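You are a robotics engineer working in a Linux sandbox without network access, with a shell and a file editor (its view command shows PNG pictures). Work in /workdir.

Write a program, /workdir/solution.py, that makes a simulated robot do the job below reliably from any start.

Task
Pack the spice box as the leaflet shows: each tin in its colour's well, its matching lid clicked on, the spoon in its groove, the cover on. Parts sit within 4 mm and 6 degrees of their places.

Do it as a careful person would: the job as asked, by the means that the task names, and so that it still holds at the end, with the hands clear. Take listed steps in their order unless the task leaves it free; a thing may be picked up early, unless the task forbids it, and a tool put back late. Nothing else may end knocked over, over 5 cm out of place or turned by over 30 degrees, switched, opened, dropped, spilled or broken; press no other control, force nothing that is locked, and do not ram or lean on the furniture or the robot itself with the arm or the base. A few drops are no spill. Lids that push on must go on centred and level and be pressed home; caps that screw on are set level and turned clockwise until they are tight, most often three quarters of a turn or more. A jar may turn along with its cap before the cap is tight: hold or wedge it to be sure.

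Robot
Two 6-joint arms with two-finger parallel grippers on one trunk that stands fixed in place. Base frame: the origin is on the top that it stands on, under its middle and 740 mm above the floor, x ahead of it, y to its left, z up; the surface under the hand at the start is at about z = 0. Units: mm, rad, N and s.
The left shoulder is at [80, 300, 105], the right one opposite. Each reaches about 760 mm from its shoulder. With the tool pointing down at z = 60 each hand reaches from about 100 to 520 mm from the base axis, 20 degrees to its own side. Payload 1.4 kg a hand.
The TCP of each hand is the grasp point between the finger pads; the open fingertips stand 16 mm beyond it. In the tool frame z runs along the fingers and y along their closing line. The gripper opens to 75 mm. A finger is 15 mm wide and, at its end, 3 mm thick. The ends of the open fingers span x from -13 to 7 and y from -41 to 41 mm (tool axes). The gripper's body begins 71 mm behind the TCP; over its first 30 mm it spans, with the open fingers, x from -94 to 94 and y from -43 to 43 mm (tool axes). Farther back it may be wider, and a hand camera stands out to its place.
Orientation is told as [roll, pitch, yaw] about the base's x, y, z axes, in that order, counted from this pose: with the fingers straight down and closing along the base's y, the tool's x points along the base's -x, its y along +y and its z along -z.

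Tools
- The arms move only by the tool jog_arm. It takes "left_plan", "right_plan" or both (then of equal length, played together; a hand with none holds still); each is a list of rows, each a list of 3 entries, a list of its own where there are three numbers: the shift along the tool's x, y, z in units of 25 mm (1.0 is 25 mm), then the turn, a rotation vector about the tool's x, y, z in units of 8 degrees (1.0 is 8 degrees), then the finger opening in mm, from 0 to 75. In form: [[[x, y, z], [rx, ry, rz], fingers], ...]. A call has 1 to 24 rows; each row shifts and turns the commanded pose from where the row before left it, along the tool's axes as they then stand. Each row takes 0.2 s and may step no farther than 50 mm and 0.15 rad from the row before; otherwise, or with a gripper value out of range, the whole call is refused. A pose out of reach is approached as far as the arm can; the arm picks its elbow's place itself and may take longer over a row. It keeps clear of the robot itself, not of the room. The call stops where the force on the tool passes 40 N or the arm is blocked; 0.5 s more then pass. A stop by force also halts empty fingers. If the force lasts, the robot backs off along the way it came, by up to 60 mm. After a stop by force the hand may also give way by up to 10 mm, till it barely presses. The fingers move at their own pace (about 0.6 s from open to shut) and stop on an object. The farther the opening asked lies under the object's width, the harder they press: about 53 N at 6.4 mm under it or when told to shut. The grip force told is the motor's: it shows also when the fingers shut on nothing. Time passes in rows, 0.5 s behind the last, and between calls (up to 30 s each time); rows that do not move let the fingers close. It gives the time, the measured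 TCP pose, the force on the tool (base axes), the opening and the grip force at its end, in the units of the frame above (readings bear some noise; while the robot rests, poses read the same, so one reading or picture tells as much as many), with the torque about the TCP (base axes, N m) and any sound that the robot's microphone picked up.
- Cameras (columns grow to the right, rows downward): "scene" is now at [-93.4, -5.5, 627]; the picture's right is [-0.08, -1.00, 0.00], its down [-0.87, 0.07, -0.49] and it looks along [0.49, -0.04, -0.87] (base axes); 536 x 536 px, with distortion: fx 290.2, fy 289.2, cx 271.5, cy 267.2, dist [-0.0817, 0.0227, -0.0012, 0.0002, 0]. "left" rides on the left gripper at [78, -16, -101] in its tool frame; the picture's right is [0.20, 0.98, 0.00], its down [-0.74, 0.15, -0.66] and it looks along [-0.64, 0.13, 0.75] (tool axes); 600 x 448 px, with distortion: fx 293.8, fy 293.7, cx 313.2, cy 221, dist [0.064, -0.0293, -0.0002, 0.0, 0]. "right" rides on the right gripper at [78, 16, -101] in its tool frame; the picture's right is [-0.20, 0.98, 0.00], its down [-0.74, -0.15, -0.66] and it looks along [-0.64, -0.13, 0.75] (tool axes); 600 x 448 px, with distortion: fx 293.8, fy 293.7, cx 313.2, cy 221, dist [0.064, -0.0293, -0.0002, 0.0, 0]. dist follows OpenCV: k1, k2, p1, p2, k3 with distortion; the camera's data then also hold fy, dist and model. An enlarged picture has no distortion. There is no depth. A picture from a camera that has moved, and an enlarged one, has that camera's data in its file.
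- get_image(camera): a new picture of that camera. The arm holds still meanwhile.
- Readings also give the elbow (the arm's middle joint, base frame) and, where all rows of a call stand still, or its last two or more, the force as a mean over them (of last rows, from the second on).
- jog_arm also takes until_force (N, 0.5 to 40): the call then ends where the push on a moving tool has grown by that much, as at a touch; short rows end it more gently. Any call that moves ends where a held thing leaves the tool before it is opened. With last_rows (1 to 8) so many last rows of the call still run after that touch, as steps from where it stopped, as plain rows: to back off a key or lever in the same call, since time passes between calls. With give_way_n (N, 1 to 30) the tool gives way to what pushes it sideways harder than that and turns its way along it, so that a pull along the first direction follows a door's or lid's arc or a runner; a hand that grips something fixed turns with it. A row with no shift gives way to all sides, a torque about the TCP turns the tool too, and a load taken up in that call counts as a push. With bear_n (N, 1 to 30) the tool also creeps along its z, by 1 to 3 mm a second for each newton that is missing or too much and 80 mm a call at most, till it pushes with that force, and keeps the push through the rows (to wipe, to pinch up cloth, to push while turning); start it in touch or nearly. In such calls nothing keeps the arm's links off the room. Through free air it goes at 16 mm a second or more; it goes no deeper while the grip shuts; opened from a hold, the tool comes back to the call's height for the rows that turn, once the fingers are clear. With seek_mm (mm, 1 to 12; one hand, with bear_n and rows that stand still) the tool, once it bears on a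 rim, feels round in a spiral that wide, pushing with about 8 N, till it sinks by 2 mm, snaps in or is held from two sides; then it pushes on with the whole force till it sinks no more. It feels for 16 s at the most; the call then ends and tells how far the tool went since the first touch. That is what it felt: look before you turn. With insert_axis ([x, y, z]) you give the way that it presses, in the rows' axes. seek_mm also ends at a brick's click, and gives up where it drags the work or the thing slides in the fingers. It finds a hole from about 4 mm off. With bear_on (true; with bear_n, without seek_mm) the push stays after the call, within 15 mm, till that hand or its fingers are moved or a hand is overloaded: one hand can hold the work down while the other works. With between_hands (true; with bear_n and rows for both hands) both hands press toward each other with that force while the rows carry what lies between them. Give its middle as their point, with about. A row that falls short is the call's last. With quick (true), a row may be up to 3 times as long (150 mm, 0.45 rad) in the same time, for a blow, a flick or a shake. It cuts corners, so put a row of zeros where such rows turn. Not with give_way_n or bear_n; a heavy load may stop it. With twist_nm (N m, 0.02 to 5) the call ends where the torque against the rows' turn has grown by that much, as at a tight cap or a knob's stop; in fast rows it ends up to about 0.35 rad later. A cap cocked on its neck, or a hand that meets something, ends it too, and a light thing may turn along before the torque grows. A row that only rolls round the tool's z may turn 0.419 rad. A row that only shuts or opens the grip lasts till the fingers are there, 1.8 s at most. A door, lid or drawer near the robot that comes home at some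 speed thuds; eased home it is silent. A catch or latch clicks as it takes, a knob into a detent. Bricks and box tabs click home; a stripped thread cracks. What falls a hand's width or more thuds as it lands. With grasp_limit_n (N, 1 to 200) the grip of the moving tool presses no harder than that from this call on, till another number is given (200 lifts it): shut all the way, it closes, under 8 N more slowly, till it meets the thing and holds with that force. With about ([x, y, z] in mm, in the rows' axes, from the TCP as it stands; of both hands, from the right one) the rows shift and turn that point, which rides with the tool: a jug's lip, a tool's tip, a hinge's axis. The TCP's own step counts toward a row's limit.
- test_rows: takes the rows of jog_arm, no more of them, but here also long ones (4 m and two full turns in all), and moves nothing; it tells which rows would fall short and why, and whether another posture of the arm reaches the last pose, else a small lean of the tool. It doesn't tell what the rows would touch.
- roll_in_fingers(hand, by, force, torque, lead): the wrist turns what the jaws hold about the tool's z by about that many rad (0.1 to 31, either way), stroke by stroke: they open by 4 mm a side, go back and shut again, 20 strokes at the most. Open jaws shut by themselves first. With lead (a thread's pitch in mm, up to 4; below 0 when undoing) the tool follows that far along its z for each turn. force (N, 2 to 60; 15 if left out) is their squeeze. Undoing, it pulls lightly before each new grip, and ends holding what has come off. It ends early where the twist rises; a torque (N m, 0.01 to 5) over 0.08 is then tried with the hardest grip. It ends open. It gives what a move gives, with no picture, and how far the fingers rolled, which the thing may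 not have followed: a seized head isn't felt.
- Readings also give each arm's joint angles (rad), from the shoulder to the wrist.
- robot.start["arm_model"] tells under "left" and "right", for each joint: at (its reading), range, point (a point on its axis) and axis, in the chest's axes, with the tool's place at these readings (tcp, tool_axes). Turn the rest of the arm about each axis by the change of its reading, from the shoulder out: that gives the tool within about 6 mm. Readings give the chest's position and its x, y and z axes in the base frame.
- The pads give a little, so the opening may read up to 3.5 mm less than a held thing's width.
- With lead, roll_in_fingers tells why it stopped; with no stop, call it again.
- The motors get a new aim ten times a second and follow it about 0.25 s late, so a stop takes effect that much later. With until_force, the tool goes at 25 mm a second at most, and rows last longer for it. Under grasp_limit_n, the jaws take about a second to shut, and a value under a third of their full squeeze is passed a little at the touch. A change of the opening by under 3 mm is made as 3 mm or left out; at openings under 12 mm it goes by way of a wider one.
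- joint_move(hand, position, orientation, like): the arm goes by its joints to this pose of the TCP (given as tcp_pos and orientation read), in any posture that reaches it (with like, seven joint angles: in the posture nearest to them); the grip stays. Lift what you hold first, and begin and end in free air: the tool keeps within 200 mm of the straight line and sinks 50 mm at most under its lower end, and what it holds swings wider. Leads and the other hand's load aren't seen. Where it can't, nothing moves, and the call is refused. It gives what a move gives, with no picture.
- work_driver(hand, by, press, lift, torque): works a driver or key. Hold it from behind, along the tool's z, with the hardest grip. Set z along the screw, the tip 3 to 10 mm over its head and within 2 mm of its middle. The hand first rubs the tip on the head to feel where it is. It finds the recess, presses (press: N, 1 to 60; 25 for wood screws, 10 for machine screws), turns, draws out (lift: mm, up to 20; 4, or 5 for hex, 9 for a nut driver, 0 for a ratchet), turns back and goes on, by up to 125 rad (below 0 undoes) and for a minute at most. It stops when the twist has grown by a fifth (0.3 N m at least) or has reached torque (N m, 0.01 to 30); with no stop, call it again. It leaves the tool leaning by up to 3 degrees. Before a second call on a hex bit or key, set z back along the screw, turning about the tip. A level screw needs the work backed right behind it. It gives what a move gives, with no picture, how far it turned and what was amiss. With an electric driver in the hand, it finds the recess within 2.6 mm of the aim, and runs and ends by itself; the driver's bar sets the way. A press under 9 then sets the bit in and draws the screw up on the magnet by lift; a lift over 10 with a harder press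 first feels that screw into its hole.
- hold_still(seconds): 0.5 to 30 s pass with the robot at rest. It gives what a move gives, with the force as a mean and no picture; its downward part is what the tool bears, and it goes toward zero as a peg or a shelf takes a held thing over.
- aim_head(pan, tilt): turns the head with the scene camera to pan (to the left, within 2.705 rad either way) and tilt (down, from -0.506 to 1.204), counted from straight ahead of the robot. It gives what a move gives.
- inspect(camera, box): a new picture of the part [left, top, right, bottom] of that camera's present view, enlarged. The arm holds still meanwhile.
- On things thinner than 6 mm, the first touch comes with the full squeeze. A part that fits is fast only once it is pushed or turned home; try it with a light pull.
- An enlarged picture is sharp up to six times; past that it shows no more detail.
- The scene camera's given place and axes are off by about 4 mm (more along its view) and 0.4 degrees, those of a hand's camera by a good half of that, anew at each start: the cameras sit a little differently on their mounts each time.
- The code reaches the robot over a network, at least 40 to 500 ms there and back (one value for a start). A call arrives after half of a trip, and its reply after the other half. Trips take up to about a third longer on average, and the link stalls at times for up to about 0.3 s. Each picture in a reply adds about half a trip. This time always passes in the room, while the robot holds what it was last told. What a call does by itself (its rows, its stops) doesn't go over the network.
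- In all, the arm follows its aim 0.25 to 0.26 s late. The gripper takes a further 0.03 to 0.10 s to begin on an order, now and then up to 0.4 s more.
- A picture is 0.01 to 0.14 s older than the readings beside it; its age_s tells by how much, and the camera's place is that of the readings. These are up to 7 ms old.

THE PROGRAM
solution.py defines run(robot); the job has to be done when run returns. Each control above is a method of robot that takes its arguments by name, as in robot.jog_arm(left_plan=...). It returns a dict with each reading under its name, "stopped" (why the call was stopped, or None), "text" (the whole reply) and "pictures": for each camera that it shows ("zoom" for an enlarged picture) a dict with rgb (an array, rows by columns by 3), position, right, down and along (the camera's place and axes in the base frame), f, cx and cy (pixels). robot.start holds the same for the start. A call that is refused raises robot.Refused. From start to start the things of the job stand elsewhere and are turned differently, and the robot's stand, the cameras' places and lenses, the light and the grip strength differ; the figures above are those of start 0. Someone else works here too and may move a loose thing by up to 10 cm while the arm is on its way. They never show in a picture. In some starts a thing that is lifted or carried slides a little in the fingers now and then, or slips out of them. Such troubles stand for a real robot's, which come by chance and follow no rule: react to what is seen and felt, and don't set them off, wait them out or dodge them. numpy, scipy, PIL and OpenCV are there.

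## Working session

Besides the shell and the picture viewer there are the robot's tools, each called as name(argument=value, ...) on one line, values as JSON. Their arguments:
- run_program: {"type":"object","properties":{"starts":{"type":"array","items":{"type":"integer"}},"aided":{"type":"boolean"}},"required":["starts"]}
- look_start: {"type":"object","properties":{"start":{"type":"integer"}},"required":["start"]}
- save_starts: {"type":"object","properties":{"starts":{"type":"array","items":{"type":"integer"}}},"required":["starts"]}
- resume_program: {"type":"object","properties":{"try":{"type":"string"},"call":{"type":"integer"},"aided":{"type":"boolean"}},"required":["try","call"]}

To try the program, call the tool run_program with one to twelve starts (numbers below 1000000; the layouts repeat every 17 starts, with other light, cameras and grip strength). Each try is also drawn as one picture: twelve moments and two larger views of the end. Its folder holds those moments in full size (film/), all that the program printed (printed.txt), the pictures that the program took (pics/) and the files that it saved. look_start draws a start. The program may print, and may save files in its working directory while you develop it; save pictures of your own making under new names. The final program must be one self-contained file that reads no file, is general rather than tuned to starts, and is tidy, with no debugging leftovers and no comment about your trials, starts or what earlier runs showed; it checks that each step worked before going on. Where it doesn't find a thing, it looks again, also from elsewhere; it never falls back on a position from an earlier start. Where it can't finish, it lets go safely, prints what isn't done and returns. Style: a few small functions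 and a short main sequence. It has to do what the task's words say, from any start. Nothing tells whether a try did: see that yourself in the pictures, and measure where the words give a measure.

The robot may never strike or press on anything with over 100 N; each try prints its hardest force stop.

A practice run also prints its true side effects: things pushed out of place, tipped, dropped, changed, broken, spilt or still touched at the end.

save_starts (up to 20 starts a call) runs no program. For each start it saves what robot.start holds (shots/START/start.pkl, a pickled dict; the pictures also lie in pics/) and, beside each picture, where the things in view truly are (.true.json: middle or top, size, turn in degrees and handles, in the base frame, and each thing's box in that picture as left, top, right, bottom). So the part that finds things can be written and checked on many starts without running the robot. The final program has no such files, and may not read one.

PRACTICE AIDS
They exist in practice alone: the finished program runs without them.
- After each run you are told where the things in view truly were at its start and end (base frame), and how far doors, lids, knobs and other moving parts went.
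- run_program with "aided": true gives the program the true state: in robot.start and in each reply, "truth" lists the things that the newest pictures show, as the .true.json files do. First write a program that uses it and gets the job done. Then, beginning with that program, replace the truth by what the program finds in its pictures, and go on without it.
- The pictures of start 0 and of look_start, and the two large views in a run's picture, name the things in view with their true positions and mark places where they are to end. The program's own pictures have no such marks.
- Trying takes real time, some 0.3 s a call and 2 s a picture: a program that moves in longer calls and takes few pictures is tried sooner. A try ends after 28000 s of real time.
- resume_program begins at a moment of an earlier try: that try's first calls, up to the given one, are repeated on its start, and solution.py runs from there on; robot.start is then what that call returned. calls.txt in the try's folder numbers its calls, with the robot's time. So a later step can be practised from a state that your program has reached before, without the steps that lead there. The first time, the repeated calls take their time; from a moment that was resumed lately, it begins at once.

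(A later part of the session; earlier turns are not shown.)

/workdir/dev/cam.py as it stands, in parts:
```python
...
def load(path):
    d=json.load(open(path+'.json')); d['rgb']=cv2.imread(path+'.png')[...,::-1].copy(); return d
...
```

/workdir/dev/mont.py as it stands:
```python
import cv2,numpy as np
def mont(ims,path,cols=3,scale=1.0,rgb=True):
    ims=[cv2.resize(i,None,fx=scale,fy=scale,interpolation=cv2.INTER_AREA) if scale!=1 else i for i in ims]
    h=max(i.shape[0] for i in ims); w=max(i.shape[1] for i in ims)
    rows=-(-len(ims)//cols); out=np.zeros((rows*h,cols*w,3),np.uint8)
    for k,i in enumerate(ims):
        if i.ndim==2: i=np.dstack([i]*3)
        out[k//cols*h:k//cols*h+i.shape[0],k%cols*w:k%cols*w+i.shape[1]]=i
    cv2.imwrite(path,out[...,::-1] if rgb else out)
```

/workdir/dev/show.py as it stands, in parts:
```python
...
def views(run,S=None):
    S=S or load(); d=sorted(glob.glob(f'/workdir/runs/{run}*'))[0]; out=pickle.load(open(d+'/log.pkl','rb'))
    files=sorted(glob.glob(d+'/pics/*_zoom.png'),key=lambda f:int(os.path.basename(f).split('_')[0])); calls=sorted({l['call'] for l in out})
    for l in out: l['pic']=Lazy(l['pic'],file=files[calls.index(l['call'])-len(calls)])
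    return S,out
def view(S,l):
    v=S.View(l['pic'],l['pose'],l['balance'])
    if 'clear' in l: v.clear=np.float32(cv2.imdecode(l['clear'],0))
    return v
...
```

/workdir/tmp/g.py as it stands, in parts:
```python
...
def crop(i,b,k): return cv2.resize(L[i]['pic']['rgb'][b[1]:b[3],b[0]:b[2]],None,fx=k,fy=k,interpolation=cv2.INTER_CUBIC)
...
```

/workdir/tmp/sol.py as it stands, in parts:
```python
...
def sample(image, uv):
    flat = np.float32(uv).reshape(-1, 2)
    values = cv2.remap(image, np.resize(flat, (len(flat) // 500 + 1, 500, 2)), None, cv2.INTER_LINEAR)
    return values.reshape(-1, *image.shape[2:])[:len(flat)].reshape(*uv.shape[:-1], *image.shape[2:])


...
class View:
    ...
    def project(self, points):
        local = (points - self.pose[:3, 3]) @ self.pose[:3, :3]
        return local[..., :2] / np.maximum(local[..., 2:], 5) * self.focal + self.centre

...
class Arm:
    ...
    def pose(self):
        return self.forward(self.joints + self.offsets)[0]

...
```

```bash
cd /workdir && cat src/p5*
```

```text
# ---------------------------------------------------------------- the job

# Where each hand goes to look over the table: position, yaw and lean. It waits at the last.
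LOOKOUTS = {
    "left": [((170, 130, 180), -58, 5), ((100, 140, 140), -25, 0), ((330, 200, 170), -20, 10), ((340, 110, 170), 0, 15),
             ((400, 150, 150), -60, 20), ((500, 270, 140), 10, 20), ((470, 380, 140), 20, 20), ((230, 320, 160), 55, 10),
             ((300, 330, 200), 5, 10)],
    "right": [((150, -170, 180), 55, 5), ((150, -140, 160), 10, 10), ((330, -20, 160), 15, 15), ((340, 40, 160), 50, 20),
              ((420, 20, 150), 60, 30), ((300, -200, 180), 30, 10), ((500, -320, 140), -55, 30), ((300, -410, 160), -60, 10),
              ((210, -310, 140), -55, 10), ((300, -310, 200), 0, 10)],
}
HOVER = 45
ODD_LEANS = (35, 0, 40, -10, 45, -20, 50, -30, -40, 60, -50, 70, -60, -70, 78)  # for things that stand far, near or fallen


class Bench:
    """The arms and all that is known to stand on the table."""

    def __init__(self, robot):
        self.arms = self.left, self.right = Arm(robot, "left"), Arm(robot, "right")
        self.busy, self.table, self.lost_box = None, None, False
        self.posts = [Post(np.zeros(3), 60, 600)] + [Post(arm.points[0], 45, 250) for arm in self.arms]
        self.box, self.cover, self.leaflet = Box(), Cover(), Leaflet("leaflet")
        self.parts = [kind(colour) for row in ROWS for kind in (Tin, Lid) for colour in row] + [Spoon(), self.cover]

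    def others(self, *these):
        return [thing for thing in [self.leaflet, self.box, *self.parts] if thing.pose is not None and thing not in these]

    def around(self, thing, place):
        """What stands round a thing at this place, but not what it rests in."""
        return [other for other in self.others(thing) + self.posts if other.distance(carry(place, UP * thing.middle / 2)) > 3]

    # ---- moving

    def route(self, arm, goal):
        """Poses that lead to goal, just high enough to pass over everything, with the arm drawn in if need be."""
        points = arm.outline(max(arm.width, arm.grip))
        if arm.load:
            points = np.r_[points, loop(arm.load.solids(arm.hold)[0][:16], 12)[:, :3]]
        best, most = None, -np.inf
        for height, reach in product(range(60, 230, 10), (np.inf, 400)):
            way = arm.swing(arm.over(arm.pose, height), arm.over(goal, height), reach)
            swept = np.array([carry(pose, points) for pose in way])
            room = min([15, swept[..., 2].min() - 32] + [thing.distance(swept).min() for thing in self.others(arm.load)])
            if room > most + 1:
                best, most = way, room
            if most > 14:
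                break
        return best + [goal]

    def travel(self, arm, goal):
        self.clear_for(arm)
        arm.anchor()
        arrived = arm.move(*self.route(arm, goal))
        if arm.load:
            self.check_hold(arm)
        if not arrived:
            raise Trouble(f"the {arm.side} arm was stopped on its way")

    def clear_for(self, arm):
        """Send the other arm to where it waits."""
        if self.busy not in (None, arm):
            self.travel(self.busy, hand_pose(*LOOKOUTS[self.busy.side][-1]))
        self.busy = arm

    def usable(self, arm, thing, place, hands, opening, costs=0, margin=1):
        """Numbers of those hand poses round the thing at place that are free and in reach, the roomiest and easiest first."""
        outline = arm.outline(opening)
        points = np.array([carry(hand, outline) for hand in hands])
        around = self.around(thing, place)
        room = np.min([other.distance(points).min(1) for other in around], axis=0)
        sights = np.array([line(position(hand @ arm.mount), position(place) + UP * thing.pinch / 2, 15)[:, :3] for hand in hands])
        blind = np.min([other.distance(sights).min(1) for other in around], axis=0) < 0
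        easiest = [hand_pose(position(hand), np.degrees(heading(position(hand) - arm.points[0])), 20) for hand in hands]
        strain = np.array([abs(gap(easy, hand)[5]) for easy, hand in zip(easiest, hands)])
        rolled = np.array([abs(hand[2, 1]) for hand in hands])
        floor = thing.solids(place)[0][:, 2].min()
        free = (room > margin) & (points[..., 2].min(1) > floor) & (strain < 1.8) & (rolled < 0.75)
        for k in np.argsort(8 * strain + 6 * blind + 10 * rolled + costs - np.minimum(room, 14)):
            if free[k] and arm.posture(raised(hands[k], HOVER))[1] and arm.posture(hands[k])[1]:
                yield k

    def landings(self, arm, thing, hold, goals):
        """Poses in which the arm can set the thing down, goal by goal."""
        for goal in goals:
            poses = [goal @ upright((0, 0, 0), spin) for spin in np.radians(thing.spins)]
            yield from (poses[k] for k in self.usable(arm, thing, goal, [pose @ inv(hold) for pose in poses], thing.width + thing.slack))

    def passable(self, arm, hand):
        """Whether the arm gets to this pose without meeting the robot, and with some room to spare."""
        self.clear_for(arm)
        around = [frame(shift) @ hand for shift in arc(10, -5, 4)[:, :3]]
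        return arm.allows(self.route(arm, raised(hand, HOVER)) + around + [raised(hand, HOVER + 15)])

    def plan(self, arm, thing, leans, goals, margin):
        """A hand pose for taking the thing so that it can be brought to one of the goals, and its pose in that hand."""
        arm.grip = thing.opening
        for lean in leans:
            hands, holds = zip(*[(thing.pose @ hand, hold) for hand, hold in thing.grasps(lean)])
            askew = np.array([norm(gap(thing.pose, hand @ hold)[3:]) for hand, hold in zip(hands, holds)])
            for k in islice(self.usable(arm, thing, thing.pose, hands, thing.opening, 30 * askew, margin), 10):
                if next(self.landings(arm, thing, holds[k], goals), None) is not None and self.passable(arm, hands[k]):
                    return hands[k], holds[k]
        return None

    def choose(self, thing):
        """How to take a thing, with room to spare if possible: the arm, the plan, and what is to follow."""
        options = [] if thing.tilted else [(self.left, thing.leans, [self.box.pose @ thing.seat], self.seat)]
        places = self.free_places(thing)
        options += [(arm, thing.leans + ODD_LEANS, places, self.set_down) for arm in sorted(self.arms, key=lambda arm: arm.radius(thing.pose))]
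        for margin, (arm, leans, goals, sequel) in product((6, 1), options):
            plan = self.plan(arm, thing, leans, goals, margin)
            if plan:
                return arm, plan, sequel
        return thing.lose("is out of both hands' reach")

    def free_places(self, thing):
        """Bare places on the table that both arms reach, the roomiest first. A fallen thing may be left there askew, to fall upright."""
        yaw = heading(self.box.pose[:3, 0])
        places = [upright(spot, yaw) for spot in block(range(200, 340, 20), range(-160, 100, 20), self.table[:1, 2])]
        points = np.array([loop(thing.solids(place)[0][:16], 12)[:, :3] for place in places])
        room = np.min([other.distance(points).min(1) for other in self.others(thing) + self.posts], axis=0)
        far = np.array([max(arm.radius(place) for arm in self.arms) for place in places])
        places = [places[k] for k in np.argsort(0.2 * far - np.minimum(room, 45))[:5] if room[k] > 10]
        askew = [raised(tipped(UP * thing.middle, yaw, thing.rocks), 8) for yaw in range(0, 360, 30) if thing.tilted]
        return places + [place @ tilt for place in places[:2] for tilt in askew]

    # ---- finding

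    def vacant(self, spots, height, room):
        """Those spots over which there is this much room at this height."""
        for other in self.others():
            spots = spots[other.distance(spots + UP * height) > room]
        return spots

    def spot(self, views, things, middle=0, radius=np.inf):
        """Find things that stand on the table. Where two claim one place, the better match has it."""
        for thing in things:
            thing.pose = None
        spots = self.vacant(self.table[norm(self.table - middle, axis=1) < radius], 0, 8)
        finds = []
        for view in views:
            view = view.without([big.solids(big.pose)[0] for big in (self.box, self.cover) if big.pose is not None], 0)
            finds += [find(view, thing, spots, thing.turns) for thing in things]
            view.maps.clear()
        finds = [one for one in finds if one.score > one.thing.doubt / 2]

        def support(one):
            agreeing = [other for other in finds if other.thing is one.thing and norm(position(other.pose - one.pose)) < 15]
            return sum(other.score for other in agreeing) / one.thing.doubt, one.score

        for one in sorted(finds, key=support, reverse=True):
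            free = all(rival.distance(position(one.pose)) > 8 for rival in things if rival.pose is not None)
            if one.thing.pose is None and support(one)[0] > 1 and free:
                one.thing.pose, one.thing.last = one.pose, position(one.pose)

    def tour(self):
        """Pictures from all lookouts, each with the arm that took it and its joint angles."""
        shots = []
        for arm in self.arms:
            arm.anchor()
            arm.move(raised(arm.pose, 40))
        for arm in self.arms:
            arm.grip = 75
            for lookout in LOOKOUTS[arm.side]:
                self.travel(arm, hand_pose(*lookout))
                shots.append((arm, arm.look(), arm.joints))
        return shots

    def survey(self):
        """Look over the whole table, calibrate both arms on the box, and find the parts."""
        shots = self.tour()
        best = max((find_box(view, self.box, upright(position(view.pose) * [1, 1, 0])) for _, view, _ in shots), key=lambda one: one.count)
        fits = [find_box(view, self.box, level(best.pose)) for _, view, _ in shots]
        sightings = [(*shot, found.pose) for shot, found in zip(shots, fits) if found.share > 0.8 and found.count > 250]
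        if {arm for arm, *_ in sightings} != set(self.arms):
            raise Trouble("the box is not to be seen")
        self.box.pose = calibrate(self.arms, sightings)
        self.table = block(range(30, 740, 4), range(-520, 520, 4), [self.box.pose[2, 3]])
        for arm, view, joints in shots:
            view.pose = arm.forward(joints + arm.offsets)[0] @ arm.mount
        views = [view for _, view, _ in shots]
        self.leaflet.pose = find_leaflet(views, self.leaflet, block(range(300, 740, 12), range(-300, 520, 12), self.table[:1, 2]))
        self.take_stock(views)

    def take_stock(self, views):
        """Find the parts that are not yet packed. One that does not show is taken to be where it was last seen."""
        loose = {part: part.pose for part in self.parts if not part.packed}
        self.spot(views, [self.cover])
        self.spot(views, [part for part in loose if part is not self.cover])
        for part, pose in loose.items():
            part.pose = pose if part.pose is None else part.pose

    def spot_anywhere(self, views, thing):
        """Find a part that may have come to rest at any tilt, also on the box, in it, or on the cover."""
        thing.pose = None
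        tops = [carry(big.pose, block(range(-130, 131, 4), range(-112, 113, 4), [big.shape[0][3] - 4]))
                for big in (self.box, self.cover) if big.pose is not None]
        spots = self.vacant(np.vstack([self.table, *tops]), thing.middle, thing.middle * 0.7 - 3)
        seats = carry(self.box.pose, [(x, y, thing.seat[2, 3] + z) for x, y in (*WELLS.values(), thing.seat[:2, 3]) for z in (0, 4, 8)])
        twins = [other.solids(other.pose)[0] for other in self.others() if thing.colour and other.colour == thing.colour and not other.packed]
        rings = [carry(self.box.pose, lathe((27, 28), centre=well)) for colour, well in WELLS.items() if colour == thing.colour]
        finds = find_all([view.without(twins, 0) for view in views], thing, np.r_[spots, seats], thing.turns, 0)
        finds += find_all([view.without(twins + rings, 0) for view in views], thing, spots, thing.tumbles, 0.03)

        def merit(one):
            sunk = thing.solids(one.pose)[0][:, 2].min() < self.table[0, 2] - 13
            buried = len(self.vacant(position(one.pose)[None] + one.pose[:3, 2] * thing.middle, 0, -8)) == 0
            tried = sum(norm(position(one.pose) - guess) < 20 for guess in thing.guesses)
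            tumbled, far = one.pose[2, 2] < 0.99, norm(position(one.pose) - thing.last) / 300
            return one.score / 2 ** (0.3 * tumbled + far + tried + 2 * (sunk or buried))

        if not finds:
            raise Trouble(f"the {thing.name} is not to be seen")
        thing.pose = max(finds, key=merit).pose
        thing.guesses.append(position(thing.pose))

    def search(self, thing):
        """Look over the table again, for a missing part and for any that have been moved."""
        views = [view for _, view, _ in self.tour()]
        self.take_stock(views)
        self.spot_anywhere(views, thing)

    def place_box(self, pose):
        self.box.pose = pose
        for part in self.box.contents:
            part.pose = pose @ part.seat

    def sight_box(self, view):
        """Measure from close by where the box stands."""
        found = refit(view, self.box, level(self.box.pose), (3, 3, 2, 0.3, 0.3, 0.5))
        if found.share < 0.5:
            self.lost_box = True
            raise Trouble("the box is not where it was")
        self.place_box(found.pose)

    def search_box(self):
        fits = [find_box(view, self.box, level(self.box.pose), (60, 60, 2, 0.3, 0.3, 15)) for _, view, _ in self.tour()]
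        self.place_box(max(fits, key=lambda one: one.count * one.share ** 3).pose)
        self.lost_box = False

    # ---- handling

    def check_hold(self, arm):
        arm.load.last = position(arm.pose)
        if abs(arm.width - arm.load.width) > 5:
            lost, arm.load = arm.load, None
            lost.lose("is not in the fingers")

    def look_at_load(self, arm):
        """Measure how the load sits in the fingers; returns the picture with the load blanked out."""
        self.check_hold(arm)
        pose = arm.pose @ arm.hold
        view = arm.look(position(pose), arm.load.zoom)
        found = refit(view, arm.load, pose, (4, 4, 4, 4, 4, 3))
        arm.hold = inv(arm.pose) @ found.pose
        return view.without(arm.load.opaque(found.pose))

    def look_at(self, arm, thing):
        """Measure from close by where a thing stands."""
        view = arm.look(position(thing.pose), thing.zoom)
        sight = line(position(view.pose), position(thing.pose), 20)[:-3, :3]
        for other in self.around(thing, thing.pose):
            if other in self.parts and other.distance(sight).min() < 20:
                view = view.without(other.opaque(other.pose))
        found = refit(view, thing, thing.pose, (5, 5, 4, 5, 5, 5) if thing.tilted else (5, 5, 4, 1.5, 1.5, 2))
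        if found.share < 0.4 or found.share + 2 * showing(view, thing, found.pose) < 0.8:
            self.spot([arm.look()], [thing], position(thing.pose), 140)
            raise Trouble(f"the {thing.name} is not where it was")
        thing.pose = found.pose

    def pick(self, arm, thing, hand, hold):
        grasp = inv(thing.handle) @ hand
        upward = unit(UP - hand[2, 1] * hand[:3, 1])  # in the plane of the fingers
        self.travel(arm, raised(hand, HOVER))
        for height in (25, 0, 0):
            self.look_at(arm, thing)
            goal = frame(height * upward) @ thing.handle @ grasp
            if height == 0 and norm(gap(arm.pose, goal)[:3]) < 2.5:
                break
            if not arm.move(goal, stride=15):
                raise Trouble(f"the arm was stopped at the {thing.name}")
            if arm.force[2] > 18:
                thing.lose("has something in its way")
        arm.fingers(0)
        arm.load, arm.hold = thing, hold
        self.check_hold(arm)
        thing.guesses.clear()
        arm.move(raised(arm.pose, 25), stride=15)
        self.look_at_load(arm)

    def approach(self, arm, goals):
        """Bring the load over the first goal in reach, turned as suits the hand best; returns that pose."""
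        for landing in self.landings(arm, arm.load, arm.hold, goals):
            if self.passable(arm, landing @ inv(arm.hold)):
                self.travel(arm, raised(landing, HOVER) @ inv(arm.hold))
                return landing
        raise Trouble(f"the {arm.load.name} can't be brought to its place")

    def let_go(self, arm):
        self.check_hold(arm)
        thing, arm.load = arm.load, None
        thing.pose = level(arm.pose @ arm.hold)
        arm.move(arm.pose, touch=True)
        arm.fingers(arm.width + thing.slack)
        if arm.width < arm.grip - 2:  # wedged against the box, which would come along
            arm.fingers(arm.width - 3)
        arm.move(raised(arm.pose, HOVER), stride=15)

    def set_down(self, arm):
        """Put the load on a free place or, failing that, back where it was."""
        thing = arm.load
        place = self.approach(arm, self.free_places(thing) + [thing.pose])
        taken = not bare(self.look_at_load(arm), position(place))
        if taken:
            place = self.approach(arm, [thing.pose])
        arm.move(raised(place, 12) @ inv(arm.hold), stride=15)
        arm.move(raised(place, -8) @ inv(arm.hold), stride=4, touch=True)
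        self.let_go(arm)
        if taken:
            self.search(thing)

    def line_up(self, arm, seat):
        """Steer the load by sight to just over its seat in the box."""
        for height in (15, 6, 5, 5):
            self.sight_box(self.look_at_load(arm))
            goal = raised(self.box.pose @ seat, arm.load.depth + height)
            miss = gap(arm.pose @ arm.hold, goal)
            if norm(miss[:2]) < 1.5 and abs(miss[2]) < 4:
                break
            arm.move(goal @ inv(arm.hold), stride=15)

    def press_home(self, arm, seat):
        """Lower the load into its seat and tell whether it is home. A lid is pressed until it clicks."""
        def sunk():
            return gap(seat, arm.pose @ arm.hold)[2] < 4.5

        arm.heard = ""
        arm.move(raised(seat, -3) @ inv(arm.hold), stride=4, touch=True)
        for force in arm.load.pushes:
            if "snap" in arm.heard or force > 20 and not sunk() or not arm.press(force):
                break
        arm.move(arm.pose, touch=True)
        return "snap" in arm.heard if isinstance(arm.load, Lid) else sunk()

    def seat(self, arm):
        """Put the load into the box, in up to three attempts."""
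        thing = arm.load
        seat = inv(self.box.pose) @ self.approach(arm, [self.box.pose @ thing.seat])
        for _ in range(3):
            self.line_up(arm, seat)
            if self.press_home(arm, self.box.pose @ seat):
                self.let_go(arm)
                return self.confirm(arm, thing, seat)
            arm.move(raised(self.box.pose @ seat, thing.depth + 15) @ inv(arm.hold), stride=10)
            arm.anchor()
        raise Trouble(f"the {thing.name} does not go home")

    def confirm(self, arm, thing, seat):
        """Check by sight that the part lies in its seat. A lid's click is proof enough."""
        thing.packed = True
        if not isinstance(thing, Lid):
            view = arm.look(position(thing.pose), thing.zoom)
            found = refit(view, thing, self.box.pose @ seat, (2, 2, 2, 2, 2, 2))
            box = refit(view.without(thing.opaque(found.pose)), self.box, self.box.pose, (2, 2, 2, 0.3, 0.3, 0.5))
            miss = gap(box.pose @ seat, found.pose)
            if found.share < 0.4 or norm(miss[:2]) > thing.play or miss[2] > 6 or norm(miss[3:]) > 0.09:
                thing.pose, thing.packed = found.pose, False
                raise Trouble(f"the {thing.name} does not lie in its seat")
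        self.box.contents.append(thing)

    def recover(self):
        """Put down whatever a hand still holds."""
        for arm in self.arms:
            if arm.load:
                arm.move(raised(arm.pose, 25), stride=15)
                self.set_down(arm)

    def advance(self, thing):
        """Bring a part to its seat or, if the left arm can't, to a place from where it can."""
        if self.lost_box:
            self.search_box()
        if thing.pose is None:
            self.search(thing)
        arm, plan, sequel = self.choose(thing)
        self.pick(arm, thing, *plan)
        sequel(arm)

    def pack(self, thing):
        for _ in range(8):
            try:
                self.recover()
                self.advance(thing)
            except Trouble as trouble:
                print(f"Trying again: {trouble}.")
            if thing.packed:
                return
        raise Trouble(f"the {thing.name} could not be packed")

    def withdraw(self):
        """Leave the hands empty and clear of the table."""
        for step in (self.recover, self.recover, partial(self.clear_for, None)):
            with suppress(Trouble):
                step()


def run(robot):
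    bench = Bench(robot)
    try:
        bench.survey()
        for part in bench.parts:
            bench.pack(part)
    except (Trouble, robot.Refused) as trouble:
        print(f"Giving up: {trouble}.")
    bench.withdraw()
    missing = [part.name for part in bench.parts if not part.packed]
    print("Not packed: " + ", ".join(missing) if missing else "The spice box is packed.")
```

```bash
cd /workdir && cat dev/tail.py dev/x_recover.py tmp/tb3.py dev/sum.py dev/show.py; ls runs | tail -20; df -h . | tail -1
```

```text
# ======== development wrappers (not part of the final program)
import pickle as _pk, sys as _sys, traceback as _tb, time as _time
np.set_printoptions(suppress=True, linewidth=200, precision=1)
LOG = []
_OUT = open("out.txt", "w")
_T = [0.0, 0]
def say(*a):
    print(f"{_T[0]:6.1f} #{_T[1]}", *[f"{x:.2f}" if isinstance(x, float) else x for x in a], file=_OUT, flush=True)
class _Proxy:
    def __init__(s, r): s._r = r; s.start = r.start; s.Refused = r.Refused; s.truth = None
    def __getattr__(s, name):
        def call(**k):
            r = getattr(s._r, name)(**k); _T[1] += 1
            _T[0] = r.get("t", _T[0])
            if r.get("truth"): s.truth = r["truth"]
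            odd = {a: b for a, b in r.items() if not a.startswith(("left_", "right_", "chest", "head", "left joints", "right joints")) and a not in ("text", "t", "pictures", "truth") and b is not None}
            if name == "test_rows":
                if "would fall short" in r["text"]: say("   > test_rows", r["text"][:150])
            elif "bear_n" in k: say("   > bear", k["bear_n"], k.get("seek_mm", ""), "F", r["left_wrist_force"], "M", r["left_moment"], "at", r["left_tcp_pos"], {a: b for a, b in odd.items()})
            elif odd and name != "inspect": say("   >", name, {a: b for a, b in k.items() if "plan" not in a and a != "insert_axis"}, odd)
            return r
        return call
_vinit = View.__init__
def _vi(s, picture, pose, balance, *a, **k):
    _vinit(s, picture, pose, balance, *a, **k); s.id = len(LOG)
    LOG.append(dict(pic={a: b for a, b in picture.items() if a != "rgb"}, call=_T[1], pose=pose, balance=balance, t=_T[0], fits=[]))
View.__init__ = _vi
_look = Arm.look
def _lk(s, *a, **k):
    v = _look(s, *a, **k); LOG[v.id].update(clear=cv2.imencode(".png", np.uint8(v.clear))[1], side=s.side, joints=s.joints, hand=s.pose, width=s.width, who=_sys._getframe(1).f_code.co_name); return v
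Arm.look = _lk
_refit = refit
def refit(view, thing, pose, spread, *a, **k):
    F = _refit(view, thing, pose, spread, *a, **k); who = _sys._getframe(1).f_code.co_name
    LOG[view.id]["pose"] = view.pose
    if who != "find" or showing(view, thing, F.pose) > .3:
        LOG[view.id]["fits"].append(dict(name=thing.name, who=who, model={p: np.float32(e) for p, e in thing.model(carry(inv(pose), view.pose[:3, 3])).items()}, prior=pose, spread=spread, pose=F.pose, share=F.share, count=F.count, clear=cv2.imencode(".png", np.uint8(view.clear))[1]))
    if who not in ("find", "find_box"):
        g = gap(pose, F.pose); say("      fit", who, thing.name, f"v{view.id} {F.share:.2f}/{F.count} sc{showing(view, thing, F.pose):.2f}", "d", g[:3], np.degrees(g[3:]), "at", F.pose[:3, 3])
    return F
_move = Arm.move
MOVES = []
def _mv(s, *p, **k):
    r = _move(s, *p, **k); g = gap(p[-1], s.pose); MOVES.append((s.side, _T[0], *s.dbg, g, s.width, k, s.joints, np.r_[s.reply[s.side + '_wrist_force'], s.reply[s.side + '_moment']], _T[1]))
    say("      move", s.side[0], _sys._getframe(1).f_code.co_name, p[-1][:3, 3], "err", g[:3], np.degrees(g[3:]), "F", s.reply[s.side + "_wrist_force"], "w", s.width); return r
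Arm.move = _mv
_press = Arm.press
def _pr(s, force):
    a = s.pose @ s.hold; r = _press(s, force); g = gap(a, s.pose @ s.hold)
    say("      press", force, "d", g[:3], np.degrees(g[3:]), "F", s.reply[s.side + "_wrist_force"], "w", s.width, s.heard); return r
Arm.press = _pr
def _ypl(P):
    e = Rotation.from_matrix(P[:3, :3] @ np.diag([-1, 1, -1])).as_euler("xyz", degrees=True); return f"yaw {e[2]:.0f} lean {-e[1]:.0f} roll {e[0]:.0f}"
def _wrap(name, before=None, after=None):
    f = getattr(Bench, name)
    def g(s, *a, **k):
        if before: before(s, *a, **k)
        try: r = f(s, *a, **k)
        except Trouble as e:
            if name in ("advance", "recover"): say("TROUBLE", e)
            raise
        if after: after(s, *a, **k)
        return r
    setattr(Bench, name, g)
_wrap("advance", lambda s, t: say("== advance", t.name, None if t.pose is None else t.pose[:3, 3]))
_wrap("recover")
_wrap("search", lambda s, t: say("  SEARCH", t.name))
_wrap("pick", lambda s, arm, t, hand, hold: say("  pick", arm.side, t.name, hand[:3, 3], _ypl(hand)))
_wrap("seat", lambda s, arm: say("  seat", arm.load.name))
_wrap("press_home", lambda s, arm, seat: say("  press_home from", gap(seat, arm.pose @ arm.hold) * [1, 1, 1, 57, 57, 57]))
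_wrap("set_down", lambda s, arm: say("  set_down", arm.load.name))
_wrap("let_go", lambda s, arm: say("  let_go", _ypl(arm.pose), "in box", (inv(s.box.pose @ arm.load.seat) @ arm.pose @ arm.hold)[:3, 3], "F", arm.reply[arm.side + "_wrist_force"]))
_wrap("spot", None, lambda s, v, ts, *a: say("   spot", *[f"{t.name}{None if t.pose is None else t.pose[:3, 3].round().astype(int).tolist()}" for t in ts]))
_wrap("spot_anywhere", None, lambda s, v, t: say("   anywhere", t.name, "mid", carry(t.pose, UP * t.middle), "axis", t.pose[:3, 2], f"tilt {np.degrees(np.arccos(t.pose[2, 2])):.0f}", f"views {v[0].id}-{v[-1].id}"))
_wrap("survey", None, lambda s: LOG[0].update(box=s.box.pose, offsets=[a.offsets for a in s.arms], mounts=[a.mount for a in s.arms], found={t.name: t.pose for t in s.parts}) or say("box", s.box.pose[:3, 3], np.degrees(heading(s.box.pose[:3, 0])), *[np.degrees(a.offsets) for a in s.arms]))
_run = run
def run(robot):
    try: _run(_Proxy(robot))
    except Exception: say(_tb.format_exc()); print("CRASH", _tb.format_exc()[-300:])
    _pk.dump(MOVES, open("moves.pkl", "wb")); _pk.dump(LOG, open("log.pkl", "wb"))


# experiment: tumble some parts on purpose, then pack them
import os as _os
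def run(robot):
    rng = np.random.default_rng(int(_os.getcwd().split("start")[-1]) + 1000 * int(_os.getcwd().split("/")[-1][:3]))
    s = Bench(robot); s.survey(); by = {t.name: t for t in s.parts}; arm = s.left
    a = rng.choice(["red", "yellow"]); b = rng.choice(["green", "purple", "blue", "brown"])
    sites = list(rng.permutation(5)); report = []
    for name in [a + " tin", a + " lid", b + " tin", "spoon"]:
        t = by[name]
        if "lid" in name and not by[a + " tin"].packed: continue
        try:
            plan = s.plan(arm, t, (*t.leans, 35, 40), s.free_places(t), 1)
            if plan is None: continue
            s.pick(arm, t, *plan)
            if name == "spoon":
                place = s.approach(arm, s.free_places(t))
                goals = [raised(place, 40) @ tipped(UP * 9, y, r) for r in (-75, 75, -65, 65) for y in (0, -30, 30, -60, -90, -120, -150)]
                hands = [g @ inv(arm.hold) for g in goals]
                ok = [k for k, h in enumerate(hands) if arm.posture(h)[1] and min(o.distance(carry(h, np.r_[arm.outline(30), lathe((45, -200))])).min() for o in s.others(t)) > 3 and carry(h, arm.outline(30))[:, 2].min() > 8 and arm.allows([raised(h, 60), h])]
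                if not ok: s.recover(); continue
                goal = goals[ok[0]]; arm.move(raised(arm.pose, 50)); arm.move(raised(hands[ok[0]], 60))
            else:
                out = rng.uniform(1, 7) if "tin" in name else rng.uniform(1, 5)
                c = rng.uniform(0, 6.28); well = np.array(WELLS["white"]) + (out + 10) * np.array([np.cos(c), np.sin(c)])
                x, y = [(-114 - out, -50), (-114 - out, 50), (-50, 97 + out), (30, -97 - out), well][sites.pop()]
                place = s.approach(arm, [s.box.pose @ upright((x, y, 30))])
                goal = raised(place, 12 if "tin" in name else 6)
            arm.move(goal @ inv(arm.hold)); t.pose = None; t.last = position(arm.pose); arm.load = None
            arm.fingers(arm.width + 14); arm.move(raised(arm.pose, 50)); say("DROPPED", name, goal[:3, 3])
            for k in range(6):
                try: s.recover(); s.advance(t)
                except Trouble: pass
                if t.packed: break
            report.append(f"{name}:{t.packed}/{k + 1}")
            s.recover()
        except Trouble as e:
            say("TROUBLE", e)
            if arm.load: s.recover()
    s.withdraw(); print(*report)
# replay spot_anywhere + choose on logged searches: python tmp/tb3.py RUN:NAME:FIRSTVIEW ...
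import sys; sys.path.insert(0,'/workdir/tmp')
from cmp2 import *
cv2.setNumThreads(1)
for a in sys.argv[1:]:
    run,name,first=a.split(':'); name=name.replace('-',' '); _,L=views(run,S); B=bench(L[0]); t={p.name:p for p in B.parts}[name]
    vs=[view(S,L[i]) for i in range(int(first),int(first)+19)]; t0=time.time(); B.spot_anywhere(vs,t); t1=time.time()
    s=f"{a} mid {S.carry(t.pose,S.UP*t.middle).round()} axis {t.pose[:3,2].round(1)} {t1-t0:.0f}s"
    try:
        arm,(hand,hold),seq=B.choose(t); room=min(o.distance(S.carry(hand,arm.outline(t.opening))).min() for o in B.around(t,t.pose)); land=next(B.landings(arm,t,hold,B.free_places(t)))
        s+=f" {arm.side} {S.hand_angles(hand).round()} room {room:.0f} -> {S.hand_angles(land@np.linalg.inv(hold)).round()} tilt {np.degrees(np.arccos(land[2,2])):.0f}"
    except S.Trouble as e: s+=' NOPLAN'
    print(s,f"{time.time()-t1:.0f}s",flush=True)
# sum.py RUNGLOB [pattern] [before] : compact view of out.txt
import sys,glob,re
pat=sys.argv[2] if len(sys.argv)>2 else 'TROUBLE|SEARCH|stopped|out of reach|Traceback'; nb=int(sys.argv[3]) if len(sys.argv)>3 else 0; mx=int(sys.argv[4]) if len(sys.argv)>4 else 14
for d in sorted(glob.glob('/workdir/runs/'+sys.argv[1]+'*')):
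    L=[l.rstrip() for l in open(d+'/out.txt') if 'test_rows' not in l]; print(d.split('/')[-1],L[-1][:12]); n=0; last=-1
    for i,l in enumerate(L):
        if re.search(pat,l):
            for j in range(max(i-nb,last+1),i+1):
                n+=1
                if n<=mx: print(re.sub(r'\s+',' ',L[j])[:165])
            last=i
    if n>mx: print('  ...',n-mx,'more')
# show.py run ids... : overlays of logged fits
import sys; sys.path.insert(0,'/workdir/dev')
from replay import *
class Lazy(dict):
    def __missing__(s,k): return cv2.imread(s['file'])[...,::-1].copy()
def views(run,S=None):
    S=S or load(); d=sorted(glob.glob(f'/workdir/runs/{run}*'))[0]; out=pickle.load(open(d+'/log.pkl','rb'))
    files=sorted(glob.glob(d+'/pics/*_zoom.png'),key=lambda f:int(os.path.basename(f).split('_')[0])); calls=sorted({l['call'] for l in out})
    for l in out: l['pic']=Lazy(l['pic'],file=files[calls.index(l['call'])-len(calls)])
    return S,out
def view(S,l):
    v=S.View(l['pic'],l['pose'],l['balance'])
    if 'clear' in l: v.clear=np.float32(cv2.imdecode(l['clear'],0))
    return v
def overlay(S,l,fits=None):
    v=S.View(l['pic'],l['pose'],l['balance']); im=l['pic']['rgb']
    for f in (l['fits'] if fits is None else fits):
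        for p,e in f['model'].items():
            for u in v.outline(e,f['pose'])[0]: cv2.circle(im,tuple(np.clip(u,-999,999).round().astype(int)),1,(0,255,0) if f['share']>.5 else (255,0,255),-1)
    return im
if __name__=='__main__':
    S=load(); ims=[]; L=None
    for a in sys.argv[1:]:
        if '_' in a: L=views(a,S)[1]; continue
        if a.startswith('t'): t=float(a[1:]); i=int(np.argmin([abs(l['t']-t)-1e-6*k for k,l in enumerate(L)]))
        else: i=int(a)
        im=overlay(S,L[i]); cv2.putText(im,f"{i} t{L[i]['t']:.0f}",(4,20),0,.7,(255,255,255),2); ims.append(im)
    n=len(ims); mont(ims,'/workdir/tmp/a.png',min(n,2) if n in(1,2,4) else 3 if n<=9 else 4,1 if n<=4 else .8 if n<=9 else .65)
024_start115
024_start116
024_start117
024_start118
024_start119
024_start120
024_start121
025_start100
025_start101
025_start102
025_start104
025_start105
026_start100
026_start101
026_start102
026_start104
027_start101
027_start105
027_start107
027_start109
/dev/vda        252G  2.8G   79G   4% /
```

```bash
cd /workdir && cp -r src src_v6b
cat tmp/cmp2.py dev/replay.py | head -70; for r in 101 105 107; do grep -v test_rows runs/027_start$r/out.txt | grep -E "DROPPED|anywhere" | cut -c1-150 | head -5; ls runs/027_start$r; cat runs/027_start$r/printed.txt | tail -3; done
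```

```text
# dry planning with choose(): number of moves, small rooms
import sys,re; sys.path.insert(0,'/workdir/dev')
from show import *
S=load(); M=S
st=pickle.load(open('/workdir/shots/0/start.pkl','rb'))
class R:
    start=st
    def test_rows(s,**k): return dict(text='')
def bench(L):
    B=M.Bench(R()); B.box.pose=L['box']; B.table=M.block(range(30,740,4),range(-520,520,4),[B.box.pose[2,3]]); B.clear_for=lambda a:None; B.passable=lambda a,h:True
    B.leaflet.pose=M.upright((548,80,0))
    for a,o,m in zip(B.arms,L['offsets'],L['mounts']): a.offsets,a.mount=o,m
    for t in B.parts: t.pose=L['found'][t.name]
    return B
if __name__=='__main__':
  for d in sorted(glob.glob('/workdir/runs/'+sys.argv[1])):
    B=bench(pickle.load(open(d+'/log.pkl','rb'))[0]); out=[]; n=0; t0=time.time()
    for t in B.parts:
        if t.pose is None: continue
        for k in range(4):
            try: arm,(hand,hold),seq=B.choose(t)
            except S.Trouble: out.append(t.name+' NOPLAN'); break
            n+=1; room=min(o.distance(S.carry(hand,arm.outline(t.opening))).min() for o in B.around(t,t.pose)); direct=seq==B.seat
            if room<8 or k>1 or (not direct and arm is B.left and t.name not in('orange lid','purple lid')): out.append(f"{t.name} {arm.side[0]}{'D' if direct else 'R'}{k} room {room:.0f} lean {S.hand_angles(hand)[1]:.0f}")
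            t.pose=next(B.landings(arm,t,hold,[B.box.pose@t.seat] if direct else B.free_places(t)))
            if direct: break
    print(d[-3:],n,f"{time.time()-t0:.0f}s",'; '.join(out),flush=True)
  a=B.left; P=S.hand_pose((240,-60,45),0,35); q=a.posture(P)[0]
  for r in (-72,-50,50,72):
    j=q
    for p in S.between(P,S.frame(P[:3,3])@S.frame(rotation=S.turn([np.radians(r),0,0]))@S.frame(rotation=P[:3,:3]),40,.13): j,ok=a.solve(p,j)
    print(r,ok,S.gap(p,a.forward(j)[0]),j)
import sys,pickle,glob,numpy as np,cv2,time,importlib.util,os
sys.path.insert(0,'/workdir/dev')
from mont import mont
np.set_printoptions(suppress=True,linewidth=200,precision=2)
def source(): return '\n'.join(open(f).read() for f in sorted(glob.glob('/workdir/src/p*.py')))
def load():
    open('/workdir/tmp/sol.py','w').write(source())
    sp=importlib.util.spec_from_file_location('sol','/workdir/tmp/sol.py'); m=importlib.util.module_from_spec(sp); sys.modules['sol']=m; sp.loader.exec_module(m); return m
class Fake:
    class Refused(Exception): pass
    def __init__(s,start): s.start=start; s.pic=None
    def inspect(s,**k): return dict(s.r,pictures=dict(zoom=s.pic))
SURV=sorted(glob.glob('/workdir/runs/00[78]_start*/log.pkl'))
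 105.3 #57 DROPPED yellow tin [282.6 161.5  41.5]
 164.5 #98    anywhere yellow tin mid [229.4 158.4  24.5] axis [-1.  -0.1 -0.1] tilt 94 views 25-43
 264.9 #160 DROPPED yellow lid [432.3   6.5  34.3]
 323.8 #201    anywhere yellow lid mid [425.8 -48.   21. ] axis [-0. -0.  1.] tilt 1 views 62-80
 422.2 #251    anywhere yellow lid mid [426.2 -47.   19.8] axis [-0.1  0.1  1. ] tilt 5 views 84-102
calls.txt
film
film.png
log.pkl
moves.pkl
out.txt
pics
printed.txt
solution.py
yellow tin:True/2 yellow lid:True/6 blue tin:True/2
 124.6 #57 DROPPED yellow tin [268.6 156.8  41.7]
 198.2 #98    anywhere yellow tin mid [218.6 171.1  25.5] axis [-1.  -0.1 -0. ] tilt 90 views 25-43
 322.3 #163 DROPPED yellow lid [333.5 207.6  34.2]
 396.6 #204    anywhere yellow lid mid [331.3 284.4  24.7] axis [-0. -0.  1.] tilt 1 views 61-79
 507.8 #250    anywhere yellow lid mid [455.  177.6  37.4] axis [-0.4  0.2  0.9] tilt 28 views 82-100
calls.txt
film
film.png
log.pkl
moves.pkl
out.txt
pics
printed.txt
solution.py
yellow tin:True/2 yellow lid:False/6 purple tin:True/2 spoon:False/6
 129.5 #57 DROPPED yellow tin [428.4  12.   39.6]
 205.3 #98    anywhere yellow tin mid [430.8 -43.2  23.2] axis [-0.1 -0.9  0.3] tilt 71 views 25-43
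 328.2 #163 DROPPED yellow lid [336.7 207.   33.8]
 404.9 #204    anywhere yellow lid mid [320.9 281.2  20.9] axis [-0.7  0.   0.7] tilt 44 views 63-81
 528.4 #255    anywhere yellow lid mid [457.3 175.7  37.6] axis [-0.5  0.1  0.9] tilt 27 views 85-103
calls.txt
film
film.png
log.pkl
moves.pkl
out.txt
pics
printed.txt
solution.py
yellow tin:True/3 yellow lid:False/6 blue tin:True/2 spoon:True/3
```

```bash
cd /workdir && cat > tmp/crop.py <<'E'
# crop.py RUN:FIRST:x,y,z ... : crops round a point from the 19 tour views
import sys; sys.path.insert(0,'/workdir/dev')
from show import *
S=load(); ims=[]
for a in sys.argv[1:]:
    run,first,p=a.split(':'); p=np.array(eval(p),float); _,L=views(run,S); n=0
    for i in sorted(range(int(first),int(first)+19),key=lambda i:np.linalg.norm(L[i]['pose'][:3,3]-p)):
        v=view(S,L[i]); uv=v.project(p[None])
        if S.sample(v.clear,uv)[0] and n<5:
            n+=1; d=np.linalg.norm(v.pose[:3,3]-p); r=45*v.focal/((p-v.pose[:3,3])@v.pose[:3,2])
            im=cv2.warpAffine(L[i]['pic']['rgb'],np.array([[100/r,0,100-uv[0,0]*100/r],[0,100/r,100-uv[0,1]*100/r]]),(200,200)); cv2.putText(im,f"{i} d{d:.0f}",(2,14),0,.5,(255,255,255),1); ims.append(im)
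    ims+=[np.zeros((200,200,3),np.uint8)]*(5-n)
mont(ims,'/workdir/tmp/a.png',5,1)
E
python tmp/crop.py 027_start101:62:426,-48,22 027_start105:61:331,284,22 027_start107:63:321,281,21
```

```text
(no output)
```

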